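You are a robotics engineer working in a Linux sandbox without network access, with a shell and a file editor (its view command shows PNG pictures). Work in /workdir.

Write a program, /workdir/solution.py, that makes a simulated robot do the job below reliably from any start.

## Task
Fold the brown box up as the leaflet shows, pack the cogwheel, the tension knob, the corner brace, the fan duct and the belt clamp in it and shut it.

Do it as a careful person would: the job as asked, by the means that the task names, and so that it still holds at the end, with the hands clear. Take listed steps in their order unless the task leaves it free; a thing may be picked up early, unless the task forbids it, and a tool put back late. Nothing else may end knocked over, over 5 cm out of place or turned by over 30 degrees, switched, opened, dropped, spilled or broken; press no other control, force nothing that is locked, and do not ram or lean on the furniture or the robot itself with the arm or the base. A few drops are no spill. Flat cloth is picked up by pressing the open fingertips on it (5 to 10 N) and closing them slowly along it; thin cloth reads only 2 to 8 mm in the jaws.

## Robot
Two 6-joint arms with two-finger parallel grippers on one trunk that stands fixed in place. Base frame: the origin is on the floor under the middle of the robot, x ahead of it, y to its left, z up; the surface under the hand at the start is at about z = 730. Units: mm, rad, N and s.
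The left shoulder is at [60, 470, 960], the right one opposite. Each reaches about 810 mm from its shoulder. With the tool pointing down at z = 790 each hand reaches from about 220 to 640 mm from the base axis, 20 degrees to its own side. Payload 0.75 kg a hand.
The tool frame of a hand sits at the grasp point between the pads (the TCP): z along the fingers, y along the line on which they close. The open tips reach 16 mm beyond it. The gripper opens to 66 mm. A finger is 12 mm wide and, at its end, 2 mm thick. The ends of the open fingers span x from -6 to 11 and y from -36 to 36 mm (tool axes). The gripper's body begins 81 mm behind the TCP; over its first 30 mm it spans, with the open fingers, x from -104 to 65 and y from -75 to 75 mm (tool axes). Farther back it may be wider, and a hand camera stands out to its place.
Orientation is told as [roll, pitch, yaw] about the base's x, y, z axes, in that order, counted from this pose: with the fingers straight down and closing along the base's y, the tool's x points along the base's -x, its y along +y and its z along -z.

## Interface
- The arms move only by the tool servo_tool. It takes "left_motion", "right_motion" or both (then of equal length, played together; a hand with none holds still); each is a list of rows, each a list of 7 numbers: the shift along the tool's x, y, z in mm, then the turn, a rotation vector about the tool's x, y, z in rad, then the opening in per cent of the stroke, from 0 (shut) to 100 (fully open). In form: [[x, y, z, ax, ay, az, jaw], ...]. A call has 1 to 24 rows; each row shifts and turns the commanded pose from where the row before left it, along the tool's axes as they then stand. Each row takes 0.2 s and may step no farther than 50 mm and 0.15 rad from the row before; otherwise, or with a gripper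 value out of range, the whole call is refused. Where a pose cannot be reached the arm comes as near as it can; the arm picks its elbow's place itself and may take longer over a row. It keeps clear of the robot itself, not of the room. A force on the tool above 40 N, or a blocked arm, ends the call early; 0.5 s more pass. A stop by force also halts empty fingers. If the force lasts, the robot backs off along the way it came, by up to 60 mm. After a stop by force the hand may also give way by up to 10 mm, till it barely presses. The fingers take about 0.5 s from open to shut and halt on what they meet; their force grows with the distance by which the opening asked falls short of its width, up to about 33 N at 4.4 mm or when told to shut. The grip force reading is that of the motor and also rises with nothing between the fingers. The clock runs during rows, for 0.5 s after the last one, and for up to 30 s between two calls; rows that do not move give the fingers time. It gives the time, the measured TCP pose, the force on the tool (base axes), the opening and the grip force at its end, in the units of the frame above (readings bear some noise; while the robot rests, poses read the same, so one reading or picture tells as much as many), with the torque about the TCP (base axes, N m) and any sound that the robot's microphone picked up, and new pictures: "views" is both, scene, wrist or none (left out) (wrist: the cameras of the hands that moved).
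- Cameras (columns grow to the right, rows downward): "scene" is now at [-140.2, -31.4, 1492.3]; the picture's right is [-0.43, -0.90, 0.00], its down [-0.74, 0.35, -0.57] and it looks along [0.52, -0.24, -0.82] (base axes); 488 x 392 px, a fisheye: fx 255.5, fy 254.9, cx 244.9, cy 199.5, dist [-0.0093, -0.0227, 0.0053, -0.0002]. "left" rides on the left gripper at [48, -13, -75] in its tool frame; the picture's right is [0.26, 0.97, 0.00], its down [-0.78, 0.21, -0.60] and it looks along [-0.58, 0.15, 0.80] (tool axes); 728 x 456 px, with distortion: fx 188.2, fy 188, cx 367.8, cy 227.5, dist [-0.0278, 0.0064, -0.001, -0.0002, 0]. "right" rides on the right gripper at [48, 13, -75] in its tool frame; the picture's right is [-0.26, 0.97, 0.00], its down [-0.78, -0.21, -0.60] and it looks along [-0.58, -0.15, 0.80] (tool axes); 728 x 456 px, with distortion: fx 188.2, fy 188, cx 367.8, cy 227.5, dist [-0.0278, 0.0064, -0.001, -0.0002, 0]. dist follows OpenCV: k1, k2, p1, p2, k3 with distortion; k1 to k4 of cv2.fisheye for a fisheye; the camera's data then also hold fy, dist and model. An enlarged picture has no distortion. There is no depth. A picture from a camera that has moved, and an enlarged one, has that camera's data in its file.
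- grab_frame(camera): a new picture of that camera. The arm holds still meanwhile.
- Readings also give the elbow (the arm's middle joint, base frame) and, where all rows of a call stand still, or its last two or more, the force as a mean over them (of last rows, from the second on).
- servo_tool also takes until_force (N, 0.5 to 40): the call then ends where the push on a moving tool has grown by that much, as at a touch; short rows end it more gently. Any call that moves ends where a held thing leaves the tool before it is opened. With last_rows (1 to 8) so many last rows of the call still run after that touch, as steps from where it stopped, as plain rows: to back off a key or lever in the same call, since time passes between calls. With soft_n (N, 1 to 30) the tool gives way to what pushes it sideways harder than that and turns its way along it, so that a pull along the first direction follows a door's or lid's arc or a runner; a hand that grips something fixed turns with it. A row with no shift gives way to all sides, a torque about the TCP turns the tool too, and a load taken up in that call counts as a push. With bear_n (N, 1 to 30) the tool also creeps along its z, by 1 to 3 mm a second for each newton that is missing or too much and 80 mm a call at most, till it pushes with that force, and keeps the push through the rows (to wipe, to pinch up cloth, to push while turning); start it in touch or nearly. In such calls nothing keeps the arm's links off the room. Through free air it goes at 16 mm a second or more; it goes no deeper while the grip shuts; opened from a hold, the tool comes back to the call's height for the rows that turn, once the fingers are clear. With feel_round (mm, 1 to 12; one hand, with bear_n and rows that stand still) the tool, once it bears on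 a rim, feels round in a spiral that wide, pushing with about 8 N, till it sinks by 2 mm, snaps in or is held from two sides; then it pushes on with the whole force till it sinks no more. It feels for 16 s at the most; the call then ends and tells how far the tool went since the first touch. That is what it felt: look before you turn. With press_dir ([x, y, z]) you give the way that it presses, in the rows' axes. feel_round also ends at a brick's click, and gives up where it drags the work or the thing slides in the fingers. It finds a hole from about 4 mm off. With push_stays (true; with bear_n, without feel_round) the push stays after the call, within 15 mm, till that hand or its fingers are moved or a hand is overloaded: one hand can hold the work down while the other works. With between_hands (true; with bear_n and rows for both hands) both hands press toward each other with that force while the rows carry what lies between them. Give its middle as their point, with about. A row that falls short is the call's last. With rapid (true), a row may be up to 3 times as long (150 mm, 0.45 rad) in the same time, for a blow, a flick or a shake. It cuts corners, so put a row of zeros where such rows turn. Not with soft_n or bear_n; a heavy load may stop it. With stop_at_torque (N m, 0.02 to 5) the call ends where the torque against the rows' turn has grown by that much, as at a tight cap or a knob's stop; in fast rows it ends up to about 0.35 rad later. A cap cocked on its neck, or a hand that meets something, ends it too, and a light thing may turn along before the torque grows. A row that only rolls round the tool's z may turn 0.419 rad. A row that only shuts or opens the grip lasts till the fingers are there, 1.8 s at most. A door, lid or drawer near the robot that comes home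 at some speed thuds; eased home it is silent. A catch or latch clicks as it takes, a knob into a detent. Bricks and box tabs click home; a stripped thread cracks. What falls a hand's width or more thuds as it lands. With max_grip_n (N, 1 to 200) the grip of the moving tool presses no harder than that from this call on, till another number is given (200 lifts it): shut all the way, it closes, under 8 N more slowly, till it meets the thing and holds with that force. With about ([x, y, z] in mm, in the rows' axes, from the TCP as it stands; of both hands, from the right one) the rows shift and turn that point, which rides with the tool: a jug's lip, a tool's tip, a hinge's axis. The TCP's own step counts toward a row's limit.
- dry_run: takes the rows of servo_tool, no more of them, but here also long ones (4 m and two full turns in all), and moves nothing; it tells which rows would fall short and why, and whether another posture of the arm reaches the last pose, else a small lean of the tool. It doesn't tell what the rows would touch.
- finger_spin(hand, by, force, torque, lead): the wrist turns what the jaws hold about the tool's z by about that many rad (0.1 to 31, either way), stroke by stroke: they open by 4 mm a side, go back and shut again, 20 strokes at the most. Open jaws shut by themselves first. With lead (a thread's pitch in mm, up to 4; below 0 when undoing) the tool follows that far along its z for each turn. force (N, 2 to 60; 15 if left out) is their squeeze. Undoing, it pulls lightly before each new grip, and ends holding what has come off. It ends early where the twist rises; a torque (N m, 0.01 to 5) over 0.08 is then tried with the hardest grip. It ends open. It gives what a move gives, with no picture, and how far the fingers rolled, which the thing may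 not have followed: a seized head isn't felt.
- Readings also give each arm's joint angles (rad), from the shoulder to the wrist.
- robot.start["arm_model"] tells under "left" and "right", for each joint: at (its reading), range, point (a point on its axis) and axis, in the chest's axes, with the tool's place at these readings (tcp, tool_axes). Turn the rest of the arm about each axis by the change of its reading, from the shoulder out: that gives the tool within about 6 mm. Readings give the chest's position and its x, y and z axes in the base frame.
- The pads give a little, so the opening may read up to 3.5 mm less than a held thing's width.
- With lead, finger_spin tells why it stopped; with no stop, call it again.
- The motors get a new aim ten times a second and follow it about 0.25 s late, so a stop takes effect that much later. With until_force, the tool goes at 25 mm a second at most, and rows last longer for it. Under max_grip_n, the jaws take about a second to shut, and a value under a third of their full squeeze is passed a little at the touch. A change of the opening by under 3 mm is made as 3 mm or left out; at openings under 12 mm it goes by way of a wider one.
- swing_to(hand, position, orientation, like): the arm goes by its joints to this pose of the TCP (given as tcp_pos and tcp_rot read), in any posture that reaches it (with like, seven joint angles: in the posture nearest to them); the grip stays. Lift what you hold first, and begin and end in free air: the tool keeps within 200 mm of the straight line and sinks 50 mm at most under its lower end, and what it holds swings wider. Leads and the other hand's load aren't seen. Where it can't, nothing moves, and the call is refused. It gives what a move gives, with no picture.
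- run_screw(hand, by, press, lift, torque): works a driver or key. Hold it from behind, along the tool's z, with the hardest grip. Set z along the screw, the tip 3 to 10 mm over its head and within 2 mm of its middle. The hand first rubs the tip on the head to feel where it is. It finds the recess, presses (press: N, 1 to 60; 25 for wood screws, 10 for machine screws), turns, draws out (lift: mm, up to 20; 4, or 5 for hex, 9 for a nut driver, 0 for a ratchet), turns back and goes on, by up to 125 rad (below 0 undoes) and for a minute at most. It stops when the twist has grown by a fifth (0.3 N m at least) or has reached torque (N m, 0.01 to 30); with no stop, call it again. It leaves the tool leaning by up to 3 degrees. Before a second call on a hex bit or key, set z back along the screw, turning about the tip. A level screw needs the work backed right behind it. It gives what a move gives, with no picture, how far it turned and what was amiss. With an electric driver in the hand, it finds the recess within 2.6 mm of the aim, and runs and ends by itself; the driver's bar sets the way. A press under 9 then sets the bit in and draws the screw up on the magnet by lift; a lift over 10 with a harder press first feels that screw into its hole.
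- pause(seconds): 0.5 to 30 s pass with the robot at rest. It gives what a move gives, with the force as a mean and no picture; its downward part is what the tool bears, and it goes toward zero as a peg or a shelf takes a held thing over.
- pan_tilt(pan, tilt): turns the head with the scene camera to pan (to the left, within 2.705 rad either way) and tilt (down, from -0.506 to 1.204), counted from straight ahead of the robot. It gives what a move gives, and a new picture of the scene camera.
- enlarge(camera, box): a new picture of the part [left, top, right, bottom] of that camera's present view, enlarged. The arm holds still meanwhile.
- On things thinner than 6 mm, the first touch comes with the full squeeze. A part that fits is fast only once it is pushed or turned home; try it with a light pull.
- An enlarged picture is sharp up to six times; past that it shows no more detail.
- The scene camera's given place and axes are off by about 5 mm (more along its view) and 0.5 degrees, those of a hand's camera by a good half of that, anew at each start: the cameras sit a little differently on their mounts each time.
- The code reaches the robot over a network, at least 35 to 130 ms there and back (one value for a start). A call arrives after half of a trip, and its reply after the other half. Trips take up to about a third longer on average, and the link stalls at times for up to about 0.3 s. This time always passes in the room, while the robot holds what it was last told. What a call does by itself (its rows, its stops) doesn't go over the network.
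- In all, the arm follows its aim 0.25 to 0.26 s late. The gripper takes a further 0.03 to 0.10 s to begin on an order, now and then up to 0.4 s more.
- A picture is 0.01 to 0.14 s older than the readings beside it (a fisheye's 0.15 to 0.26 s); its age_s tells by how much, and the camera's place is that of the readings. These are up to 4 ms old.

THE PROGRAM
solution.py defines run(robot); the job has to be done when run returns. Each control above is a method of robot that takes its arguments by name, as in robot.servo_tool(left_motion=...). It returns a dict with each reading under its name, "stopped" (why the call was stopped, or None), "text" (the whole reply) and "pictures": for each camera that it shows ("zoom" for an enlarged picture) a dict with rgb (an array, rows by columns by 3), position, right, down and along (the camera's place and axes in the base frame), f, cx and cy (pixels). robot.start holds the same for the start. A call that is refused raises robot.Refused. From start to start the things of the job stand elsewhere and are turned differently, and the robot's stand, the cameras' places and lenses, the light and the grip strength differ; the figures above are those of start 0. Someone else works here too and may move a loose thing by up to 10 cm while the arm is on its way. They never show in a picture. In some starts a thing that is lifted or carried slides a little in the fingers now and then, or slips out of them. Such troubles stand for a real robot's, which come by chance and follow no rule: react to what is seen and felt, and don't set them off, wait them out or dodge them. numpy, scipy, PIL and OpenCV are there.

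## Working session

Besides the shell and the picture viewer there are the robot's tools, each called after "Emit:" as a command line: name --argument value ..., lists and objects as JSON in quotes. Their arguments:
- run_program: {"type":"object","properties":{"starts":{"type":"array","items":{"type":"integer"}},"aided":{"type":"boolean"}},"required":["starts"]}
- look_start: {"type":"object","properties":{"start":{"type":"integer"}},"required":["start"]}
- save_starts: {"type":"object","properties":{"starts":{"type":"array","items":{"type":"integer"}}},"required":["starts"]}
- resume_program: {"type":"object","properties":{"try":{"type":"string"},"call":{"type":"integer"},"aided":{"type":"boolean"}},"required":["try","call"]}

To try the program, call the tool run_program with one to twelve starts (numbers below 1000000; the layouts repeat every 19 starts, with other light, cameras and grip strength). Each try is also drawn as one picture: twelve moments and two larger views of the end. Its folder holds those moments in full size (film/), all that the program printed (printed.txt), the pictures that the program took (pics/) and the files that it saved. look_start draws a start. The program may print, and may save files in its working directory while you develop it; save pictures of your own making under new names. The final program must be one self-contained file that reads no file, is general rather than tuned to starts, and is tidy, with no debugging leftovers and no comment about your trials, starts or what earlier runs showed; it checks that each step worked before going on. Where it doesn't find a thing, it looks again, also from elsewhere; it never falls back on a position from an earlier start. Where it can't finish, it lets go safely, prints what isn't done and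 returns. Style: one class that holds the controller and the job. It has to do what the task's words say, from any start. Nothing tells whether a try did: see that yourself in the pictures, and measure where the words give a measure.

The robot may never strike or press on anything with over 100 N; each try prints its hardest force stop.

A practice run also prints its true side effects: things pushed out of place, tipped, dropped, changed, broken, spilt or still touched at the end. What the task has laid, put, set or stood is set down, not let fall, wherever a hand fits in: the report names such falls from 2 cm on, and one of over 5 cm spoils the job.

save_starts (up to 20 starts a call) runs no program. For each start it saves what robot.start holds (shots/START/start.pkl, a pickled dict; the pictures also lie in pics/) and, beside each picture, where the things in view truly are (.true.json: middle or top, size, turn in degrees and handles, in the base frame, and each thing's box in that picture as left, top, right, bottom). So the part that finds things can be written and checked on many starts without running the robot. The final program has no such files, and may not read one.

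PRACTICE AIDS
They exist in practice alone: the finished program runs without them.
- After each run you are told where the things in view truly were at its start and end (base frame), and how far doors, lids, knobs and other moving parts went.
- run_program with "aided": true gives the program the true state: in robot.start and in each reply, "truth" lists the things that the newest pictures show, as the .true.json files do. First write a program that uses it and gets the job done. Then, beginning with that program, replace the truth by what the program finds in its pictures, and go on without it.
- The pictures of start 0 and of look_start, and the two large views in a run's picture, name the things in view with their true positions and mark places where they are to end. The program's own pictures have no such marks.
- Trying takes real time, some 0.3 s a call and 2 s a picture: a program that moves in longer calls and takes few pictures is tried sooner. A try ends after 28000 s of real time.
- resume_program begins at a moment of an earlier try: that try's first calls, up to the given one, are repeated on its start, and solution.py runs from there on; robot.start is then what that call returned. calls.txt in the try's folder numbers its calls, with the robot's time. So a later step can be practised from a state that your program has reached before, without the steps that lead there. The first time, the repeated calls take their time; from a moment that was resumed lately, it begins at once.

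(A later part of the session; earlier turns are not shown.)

```bash
cd /workdir && ls src runs | head -120 && cat mk.sh && wc -l src/*.py
```

```text
runs:
002_start0
003_start0
004_start7
005_start18
005_start5
006_start18
006_start5
007_start18
008_start18
009_start18
010_start18
011_start18
012_start18
013_start18
014_start18
015_start18
016_start18
017_start18
018_start18
019_start18
020_start18
021_start18
022_start18
023_start18
024_start18
025_start18
026_start18
027_start18
028_start18
029_start18
030_start18
031_start18
032_start18
033_start18
034_start18
035_start18
036_start18
037_start18
038_start18
039_start18
040_start18
041_start18
042_start18
043_start18

src:
base.py
ctl.py
dev.py
e1.py
e2.py
fit0.py
fold.py
head.py
lev.py
roll.py
see.py
vis.py
x1.py
x10.py
x11.py
x12.py
x13.py
x14.py
x15.py
x2.py
x3.py
x4.py
x5.py
x6.py
x7.py
x8.py
x9.py
y1.py
#!/bin/bash
# usage: mk.sh SECONDS file... -> solution.py with a hard wall-clock watchdog
T=$1; shift
{ echo "import faulthandler; faulthandler.dump_traceback_later($T, exit=True)"; for f in "$@"; do cat src/$f; echo; done; } > solution.py
python3 -m py_compile solution.py && date
   53 src/base.py
  170 src/ctl.py
   63 src/dev.py
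   28 src/e1.py
   40 src/e2.py
   53 src/fit0.py
  120 src/fold.py
  222 src/head.py
   20 src/lev.py
   68 src/roll.py
  177 src/see.py
   33 src/vis.py
   19 src/x1.py
    9 src/x10.py
    5 src/x11.py
    9 src/x12.py
    8 src/x13.py
   35 src/x14.py
   17 src/x15.py
   21 src/x2.py
   23 src/x3.py
   21 src/x4.py
   18 src/x5.py
   28 src/x6.py
   17 src/x7.py
    7 src/x8.py
    8 src/x9.py
   33 src/y1.py
 1325 total
```

```bash
cd /workdir && cat src/head.py src/ctl.py
```

```text
"""Folds the flat brown box as its leaflet shows, packs five parts in it and shuts it."""
import cv2
import numpy as np
from scipy.ndimage import gaussian_filter1d
from scipy.spatial.transform import Rotation

cv2.setNumThreads(1)

# ---- the robot (mm, rad; joints: waist, shoulder, elbow, forearm roll, wrist pitch, wrist roll)
HANDS = ("right", "left")
SIDE = {"right": 1, "left": -1}
UPPER_ARM, ELBOW_KINK, FOREARM, HAND_LENGTH = 305.85, 0.196, 300.0, 200.0
JOINT_LOW = np.array([-3.05, -1.81, 0.3, -3.05, -1.83, -3.05])
JOINT_HIGH = np.array([3.05, 1.22, 3.1, 3.05, 2.19, 3.05])
JOINT_STIFFNESS = np.array([120.0, 200, 230, 50, 50, 20])     # N m / rad
DOWN = np.diag([-1.0, 1.0, -1.0])
STROKE, TIP = 66.0, 16.0
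TABLE = 730.0
PLATE_EDGE, PLATE_TOP = 190.0, 840.0                          # the robot's own mounting plate, with a margin
HAND_HULL = np.array([(x, y, z) for x in (-35, 27) for y in (-78, 78) for z in (-72, -105)]
                     + [(58, 0, -70), (-107, 20, -88), (-107, -20, -88), (-107, 0, -130)], float)
X, Y, Z = np.eye(3)
DEG = np.pi / 180

# ---- the blank, lying flat: x across it, y toward the front wall, z up from the table
CARD = 3.0


def both_sides(name, parent, hinge, axis, outline):
    """The far (+x) panel and its mirror image, the near (-x) one."""
    return {name + s: (parent + s if parent == "side" else parent, (k * hinge[0], hinge[1]),
                       (axis[0], k * axis[1]), [(k * x, y) for x, y in outline])
            for s, k in (("+", 1), ("-", -1))}


def across(*half):
    return list(half) + [(-x, y) for x, y in reversed(half)]


# name: (parent, point on the crease, axis of the fold, outline)
PANELS = {
    "base": (None, (0, 0), (1, 0), across((86.5, -81.5), (86.5, 81.5))),
    **both_sides("side", "base", (86.5, 0), (0, -1), [(86.5, -78), (131.5, -78), (131.5, 78.3), (86.5, 78.3)]),
    **both_sides("front ear", "side", (0, 78.3), (1, 0),
                 [(89.5, 78.3), (129.5, 78.3), (129.5, 118), (120, 137), (89.5, 137)]),
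    **both_sides("back ear", "side", (0, -78), (-1, 0),
                 [(89.5, -78), (129.5, -78), (129.5, -109.5), (120, -130), (89.5, -130)]),
    "front": ("base", (0, 81.5), (1, 0), across((87, 81.5), (87, 126.6))),
    "top": ("front", (0, 126.6), (1, 0), across((84, 126.6), (84, 133.4))),
    "inner": ("top", (0, 133.4), (1, 0), across((83.5, 133.4), (80.5, 176))),
    "back": ("base", (0, -81.5), (-1, 0), across((87, -81.5), (87, -127))),
    "lid": ("back", (0, -127), (-1, 0), across((82, -127), (82, -279))),
    **both_sides("wing", "lid", (82, 0), (0, -1),
                 [(82, -132), (95, -140), (107, -153), (118.5, -172), (118.5, -257), (82, -270)]),
    "flap": ("lid", (0, -279), (-1, 0), across((77, -279), (66, -315))),
}
# the panels that are lifted from the table: the middle of the crease and the length to the free edge
FLAPS = {"side+": ((86.5, 0), 45), "side-": ((-86.5, 0), 45), "wing+": ((82, -215), 36.5),
         "wing-": ((-82, -215), 36.5), "flap": ((0, -279), 36), "inner": ((0, 130), 46)}
# the dark creases, slits and slots of the flat blank: (from, to, width)
DARK_LINES = [((-25, 81.5), (25, 81.5), 5), ((-84, -81.5), (84, -81.5), 5), ((-80, 130), (80, 130), 11),
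              ((-80, -126.3), (80, -126.3), 6), ((-76, -278), (76, -278), 5)] + [
    ((k * a[0], a[1]), (k * b[0], b[1]), w) for k in (1, -1) for a, b, w in (
        ((86.5, -76), (86.5, 76), 5), ((90, 78.4), (129, 78.4), 5), ((90, -78), (129, -78), 5),
        ((81.6, -134), (81.6, -268), 5), ((88.3, 80), (88.3, 126), 2.5), ((88.3, -80), (88.3, -126), 2.5),
        ((31, 75.2), (64, 75.2), 3.5))]


class Unfinished(Exception):
    """A step could not be done."""


class Stopped(Exception):
    """A motion was cut short."""


def vec(*v):
    return np.array(v, float)


def unit(v):
    return v / np.linalg.norm(v, axis=-1, keepdims=True)


def turn(v):
    """The rotation matrix of a rotation vector."""
    return cv2.Rodrigues(np.asarray(v, float))[0]


def rotvec(R):
    return Rotation.from_matrix(R).as_rotvec()


def frame(R=None, p=(0, 0, 0)):
    T = np.eye(4)
    T[:3, 3] = p
    if R is not None:
        T[:3, :3] = R
    return T


def apply(T, points):
    return np.asarray(points, float) @ T[:3, :3].T + T[:3, 3]


def about(point, v):
    """The motion that turns by the rotation vector v about a point."""
    R = turn(v)
    return frame(R, point - R @ point)


def blend(A, B, s):
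    return frame(A[:3, :3] @ turn(s * rotvec(A[:3, :3].T @ B[:3, :3])), A[:3, 3] + s * (B[:3, 3] - A[:3, 3]))


def shoulder(hand):
    return vec(60, -470 * SIDE[hand], 960)


def chain(hand, q):
    """The tool's pose, and each joint's axis and a point on it."""
    s, root = SIDE[hand], shoulder(hand)
    waist = turn(Z * s * q[0])
    elbow = root + waist @ vec(np.sin(q[1] + ELBOW_KINK), 0, np.cos(q[1] + ELBOW_KINK)) * UPPER_ARM
    fore = waist @ turn(Y * (q[1] + q[2]))
    wrist = elbow + fore[:, 2] * FOREARM
    rolled = fore @ turn(Z * s * q[3])
    R = rolled @ turn(Y * q[4]) @ turn(Z * s * q[5])
    axes = np.array([s * Z, waist[:, 1], waist[:, 1], s * fore[:, 2], rolled[:, 1], s * R[:, 2]])
    return frame(R, wrist + R[:, 2] * HAND_LENGTH), axes, np.array([root, root, elbow, wrist, wrist, wrist])


def solve_joints(hand, T, like):
    """The joint angles for a tool pose that lie nearest to `like`, or None beyond reach."""
    s = SIDE[hand]
    w = T[:3, 3] - T[:3, 2] * HAND_LENGTH - shoulder(hand)
    c = (w @ w - UPPER_ARM ** 2 - FOREARM ** 2) / (2 * UPPER_ARM * FOREARM)
    if abs(c) > 1:
        return None
    waist, bend = np.arctan2(w[1], w[0]), np.arccos(c)
    lift = np.arctan2(np.hypot(w[0], w[1]), w[2]) - np.arctan2(FOREARM * np.sin(bend), UPPER_ARM + FOREARM * c)
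    M = (turn(Z * waist) @ turn(Y * (lift + bend))).T @ T[:3, :3]
    options = []
    for k in (1, -1):
        q = vec(s * waist, lift - ELBOW_KINK, bend + ELBOW_KINK, s * np.arctan2(k * M[1, 2], k * M[0, 2]),
                k * np.arccos(np.clip(M[2, 2], -1, 1)), s * np.arctan2(k * M[2, 1], -k * M[2, 0]))
        options.append(q)
    return min(options, key=lambda q: abs(q[3] - like[3]) + abs(q[4] - like[4]))


def gravity(hand, q):
    """The torque (N m) that the arm's weight puts on each joint."""
    T, axes, at = chain(hand, q)
    load = np.zeros(6)
    for mass, centre, last in ((0.8, (at[0] + at[2]) / 2, 2), (0.7, (at[2] + at[3]) / 2, 3),
                               (0.9, at[3] + T[:3, 2] * 80, 5)):
        arm = centre - at[:last]
        load[:last] += mass * 9.81e-3 * (arm[:, 0] * axes[:last, 1] - arm[:, 1] * axes[:last, 0])
    return load


def tool_pose(tip, along, closing, style=(1, 0)):
    """The pose with the point between the fingertips at `tip`, the fingers `along` and closing as told.

    A style rolls the hand half round (-1) and tilts it about the closing line."""
    flip, tilt = style
    z = unit(np.asarray(along, float))
    y = unit(closing - z * (closing @ z))
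    R = turn(y * tilt) @ np.array([np.cross(flip * y, z), flip * y, z]).T
    return frame(R, tip - z * 6 * abs(np.sin(tilt)) - R[:, 2] * TIP)


def panel_frames(angles):
    """Each panel's motion from the flat blank, for the given crease angles."""
    frames = {"base": np.eye(4)}
    for name, (parent, point, axis, _) in PANELS.items():
        if parent:
            frames[name] = frames[parent] @ about(vec(*point, CARD / 2), vec(*axis, 0) * angles.get(name, 0))
    return frames


def underside(radius, angle):
    """The point (x, z) on the outer face of a flap, this far from its crease."""
    return vec(radius * np.cos(angle) + CARD / 2 * np.sin(angle), CARD / 2 * (1 - np.cos(angle)) + radius * np.sin(angle))


def camera_pose(picture):
    u, _, vt = np.linalg.svd(np.array([picture["right"], picture["down"], picture["along"]], float).T)
    return frame(u @ vt, picture["position"])


def project(picture, pose, points):
    """The pixels of points for a camera at `pose`; points out of its field land far outside."""
    c = (np.asarray(points, float) - pose[:3, 3]) @ pose[:3, :3]
    depth = np.maximum(c[..., 2], 1e-3)
    x, y = c[..., 0] / depth, c[..., 1] / depth
    r2 = np.clip(x * x + y * y, 1e-12, 9)
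    k = picture.get("dist")
    if picture.get("model") == "radial":
        g = 1 + r2 * (k[0] + r2 * (k[1] + r2 * k[4]))
        x, y = x * g + 2 * k[2] * x * y + k[3] * (r2 + 2 * x * x), y * g + k[2] * (r2 + 2 * y * y) + 2 * k[3] * x * y
    elif picture.get("model") == "fisheye":
        t = np.arctan(np.sqrt(r2))
        g = t * (1 + k[0] * t ** 2 + k[1] * t ** 4 + k[2] * t ** 6 + k[3] * t ** 8) / np.sqrt(r2)
        x, y = x * g, y * g
    pixels = np.stack([x * picture["f"] + picture["cx"], y * picture.get("fy", picture["f"]) + picture["cy"]], -1)
    return np.where((r2 < 9)[..., None], pixels, -1e4)


def sample(image, pixels):
    flat = pixels.reshape(len(pixels), -1, 2).astype(np.float32)
    return cv2.remap(image, flat, None, cv2.INTER_LINEAR).reshape(pixels.shape[:-1] + image.shape[2:])


def brown_shades(picture):
    """The log brightness of a picture, and where it shows card or wood."""
    rgb = picture["rgb"].astype(np.float32)
    r, g, b = rgb.transpose(2, 0, 1)
    grey = rgb.mean(2)
    brown = ((r > b * 1.15) & (r < g * 1.55) & (r > g) & (grey > 45)).astype(np.uint8)
    brown = cv2.erode(cv2.morphologyEx(brown, cv2.MORPH_CLOSE, np.ones((7, 7))), np.ones((5, 5)))
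    return np.log(grey + 5), brown.astype(np.float32)

class BoxPacker:
    """The controller of both arms and the job."""

    def __init__(self, robot):
        self.robot = robot
        self.now = robot.start
        self.rng = np.random.default_rng(0)
        self.errors = {h: np.zeros(18) for h in HANDS}     # joint zeros, camera mount, arm mount
        self.scene_error = np.eye(4)
        self.aim = {h: self.joints(h) for h in HANDS}      # joint readings wanted
        self.sent = {}                                     # tool poses commanded
        self.unsure = set()                                # hands whose command a stop has reset
        self.way = {h: np.zeros(6) for h in HANDS}         # the way each joint last moved, -1 to 1
        self.gap = {h: STROKE for h in HANDS}
        self.grip = {h: 200 for h in HANDS}
        self.push = {h: np.zeros(3) for h in HANDS}        # the force that each fingertip is to exert
        self.box = np.eye(4)
        self.angles = {}

    # ---- the arms

    def joints(self, hand):
        return np.array(self.now[hand + "_joint angles"], float)[[0, 1, 3, 4, 5, 6]]

    def mount(self, hand):
        e = self.errors[hand]
        return frame(p=e[12:15]) @ about(shoulder(hand), e[15:])

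    def pose_at(self, hand, q):
        """Where the tool truly is at these joint readings."""
        return self.mount(hand) @ chain(hand, q + self.errors[hand][:6])[0]

    def pose(self, hand):
        return self.pose_at(hand, self.joints(hand))

    def joints_for(self, hand, T, like=vec(0, 0, 0, 0, 1, 0)):
        """The joint readings at which the tool truly is at T, or None if the arm can't get there."""
        zeros = self.errors[hand][:6]
        q = solve_joints(hand, np.linalg.inv(self.mount(hand)) @ T, like)
        if q is None or (q - zeros < JOINT_LOW + 0.03).any() or (q - zeros > JOINT_HIGH - 0.03).any():
            return None
        return q - zeros

    def command(self, hand, q, way):
        """The pose to ask for so that the soft joints, moving that way, come to rest at q."""
        load = gravity(hand, q)
        sag = vec(0, 0.005 + 0.0028 * load[1], 0.005, 0.0115 * load[3] - 0.001, 0.0128 * load[4], 0)
        friction = vec(0.0025, 0.0087 + 0.0014 * abs(load[1]), 0.0076, 0.0015, 0.002, 0.0025)
        return chain(hand, q - sag + way * friction)[0]

    def strained(self, hand, q, push):
        """The joint angles to aim for so that the fingertips, held at q, exert that force."""
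        T, axes, at = chain(hand, q)
        return q + np.cross(axes, apply(T, Z * TIP) - at) @ push / 1000 / JOINT_STIFFNESS

    def swing(self, hand, q):
        """Goes to q through free air; this also tells for certain what pose is commanded."""
        self.way[hand] = np.clip((q - self.joints(hand)) / 0.01, -1, 1)
        T = self.command(hand, q, self.way[hand])
        angles = Rotation.from_matrix(T[:3, :3] @ DOWN).as_euler("xyz")
        self.now = self.robot.swing_to(hand=hand, position=T[:3, 3].tolist(), orientation=angles.tolist(),
                                       like=np.insert(q, 2, 0).tolist())
        self.aim[hand], self.sent[hand], self.push[hand] = q, T, np.zeros(3)
        self.unsure.discard(hand)

    def play(self, tracks, grip=200, **options):
        """Plays {hand: [(joints, gap, push), ...]}, one entry for each 0.2 s, squeezing with `grip` N at most."""
        if any(self.grip[h] != grip for h in tracks):
            options["max_grip_n"] = grip
            self.grip.update(dict.fromkeys(tracks, grip))
        count = max(map(len, tracks.values()))
        rows = {h: [] for h in tracks}
        for i in range(count):
            steps, parts = {}, 1
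            for h, track in tracks.items():
                q, gap, push = track[min(i, len(track) - 1)]
                goal = self.strained(h, q, push)
                self.way[h] = np.clip(self.way[h] + (goal - self.strained(h, self.aim[h], self.push[h])) / 0.002, -1, 1)
                T = self.command(h, goal, self.way[h] * max(0, 1 - np.linalg.norm(push) / 10))
                step = np.linalg.inv(self.sent[h]) @ T
                parts = max(parts, int(np.linalg.norm(step[:3, 3]) / 49) + 1,
                            int(np.linalg.norm(rotvec(step[:3, :3])) / 0.148) + 1)
                steps[h] = step
                self.aim[h], self.sent[h], self.gap[h], self.push[h] = q, T, gap, push
            for h, step in steps.items():
                for k in range(parts):
                    part = np.linalg.inv(blend(np.eye(4), step, k / parts)) @ blend(np.eye(4), step, (k + 1) / parts)
                    rows[h].append([*part[:3, 3].tolist(), *rotvec(part[:3, :3]).tolist(),
                                    float(np.clip(100 * self.gap[h] / STROKE, 0, 100))])
        total = len(next(iter(rows.values())))
        for first in range(0, total, 24):
            self.now = self.robot.servo_tool(**{h + "_motion": r[first:first + 24] for h, r in rows.items()}, **options)
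            if self.now["stopped"] or "out of reach" in self.now["text"]:
                for h in tracks:
                    self.aim[h], self.way[h], self.push[h] = self.joints(h), np.zeros(6), np.zeros(3)
                    self.sent[h] = self.command(h, self.aim[h], self.way[h])
                    self.unsure.add(h)
                raise Stopped(self.now["stopped"] or "out of reach")

    def track(self, hand, waypoints, speed):
        """Joint steps along straight lines through [(pose, gap[, push]), ...] at `speed` mm/s."""
        q, gap, push = self.aim[hand], self.gap[hand], self.push[hand]
        T, steps = self.pose_at(hand, q), []
        for goal, new_gap, *force in waypoints:
            new_gap, new_push = gap if new_gap is None else new_gap, force[0] if force else np.zeros(3)
            length = max(np.linalg.norm(goal[:3, 3] - T[:3, 3]), abs(new_gap - gap) / 2,
                         np.linalg.norm(new_push - push) * speed / 40,
                         np.linalg.norm(rotvec(T[:3, :3].T @ goal[:3, :3])) * max(80, speed * 1.5))
            n = max(1, int(np.ceil(length / (0.2 * speed) - 0.05)))
            for i in range(1, n + 1):
                last, q = q, self.joints_for(hand, blend(T, goal, i / n), q)
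                if q is None:
                    raise Unfinished(f"the {hand} arm does not reach")
                parts = int(abs(q - last).max() / 0.2) + 1
                steps += [(last + (q - last) * k / parts, gap + (new_gap - gap) * i / n, push + (new_push - push) * i / n)
                          for k in range(1, parts + 1)]
            T, gap, push = goal, new_gap, new_push
        return steps

    def move(self, hand, waypoints, speed=150, rest=0, **options):
        steps = self.track(hand, waypoints, speed)
        self.play({hand: steps + steps[-1:] * rest}, **options)

    def travel(self, hand, T, gap=None, **options):
        """Goes to T by turning the joints evenly."""
        if hand in self.unsure:
            self.swing(hand, self.aim[hand])
        start, goal = self.aim[hand], self.joints_for(hand, T)
        if goal is None:
            raise Unfinished(f"the {hand} arm does not reach")
        poses = [chain(hand, start + (goal - start) * s)[0] for s in np.linspace(0, 1, 9)]
        n = int(8 * max(max(np.linalg.norm(a[:3, 3] - b[:3, 3]) / 42, np.linalg.norm(rotvec(a[:3, :3].T @ b[:3, :3])) / 0.135)
                        for a, b in zip(poses, poses[1:]))) + 1
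        gap = self.gap[hand] if gap is None else gap
        self.play({hand: [(start + (goal - start) * min(i / n, 1), gap, np.zeros(3)) for i in range(1, n + 2)]}, **options)

    def park_pose(self, hand):
        return frame(DOWN, (330, -400 * SIDE[hand], 1030))

    def strain_of(self, hand, poses):
        """How awkward a path is for the arm: near its limits, near a straight wrist or near the robot's own table."""
        q, cost = vec(0, 0, 0, 0, 1, 0), 0
        for T in poses:
            last, q = q, self.joints_for(hand, T, q)
            if q is None or (T is not poses[0] and abs(q - last).max() > 1.5):
                return np.inf
            x, _, z = apply(T, HAND_HULL).T
            cost = max(cost, 8 * max(0.4 - q[4], 0) + 8 * max(0.6 - q[2], 0) + 4 * max(abs(q[5]) - 2.5, 0) + 0.03 * abs(q[5])
                       + 0.2 * max(np.minimum(PLATE_EDGE - x, PLATE_TOP - z).max(), 0))
        return cost

    def easiest(self, hand, path, tilts=(0, 10, -10, 20, -20, 30, -30)):
        """The style (half roll of the hand, tilt about its closing line) in which path(style) suits the arm best."""
        styles = [(flip, tilt * DEG) for tilt in tilts for flip in (1, -1)]
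        costs = [self.strain_of(hand, path(style)) + abs(style[1]) for style in styles]
        if min(costs) == np.inf:
            raise Unfinished(f"the {hand} arm does not reach")
        return styles[np.argmin(costs)]

    def back_off(self, hand):
        """Lets go of whatever the fingers hold and draws them out."""
        self.gap[hand] = gap = min(max(self.now[hand + "_width"] + 6, 16), STROKE)
        T = self.pose(hand)
        for _ in range(3):
            try:
                self.move(hand, [(T @ frame(p=(0, 0, -6)), gap), (frame(p=(0, 0, 35)) @ T @ frame(p=(0, 0, -30)), gap)], 80)
                return
            except Stopped:
                pass
```

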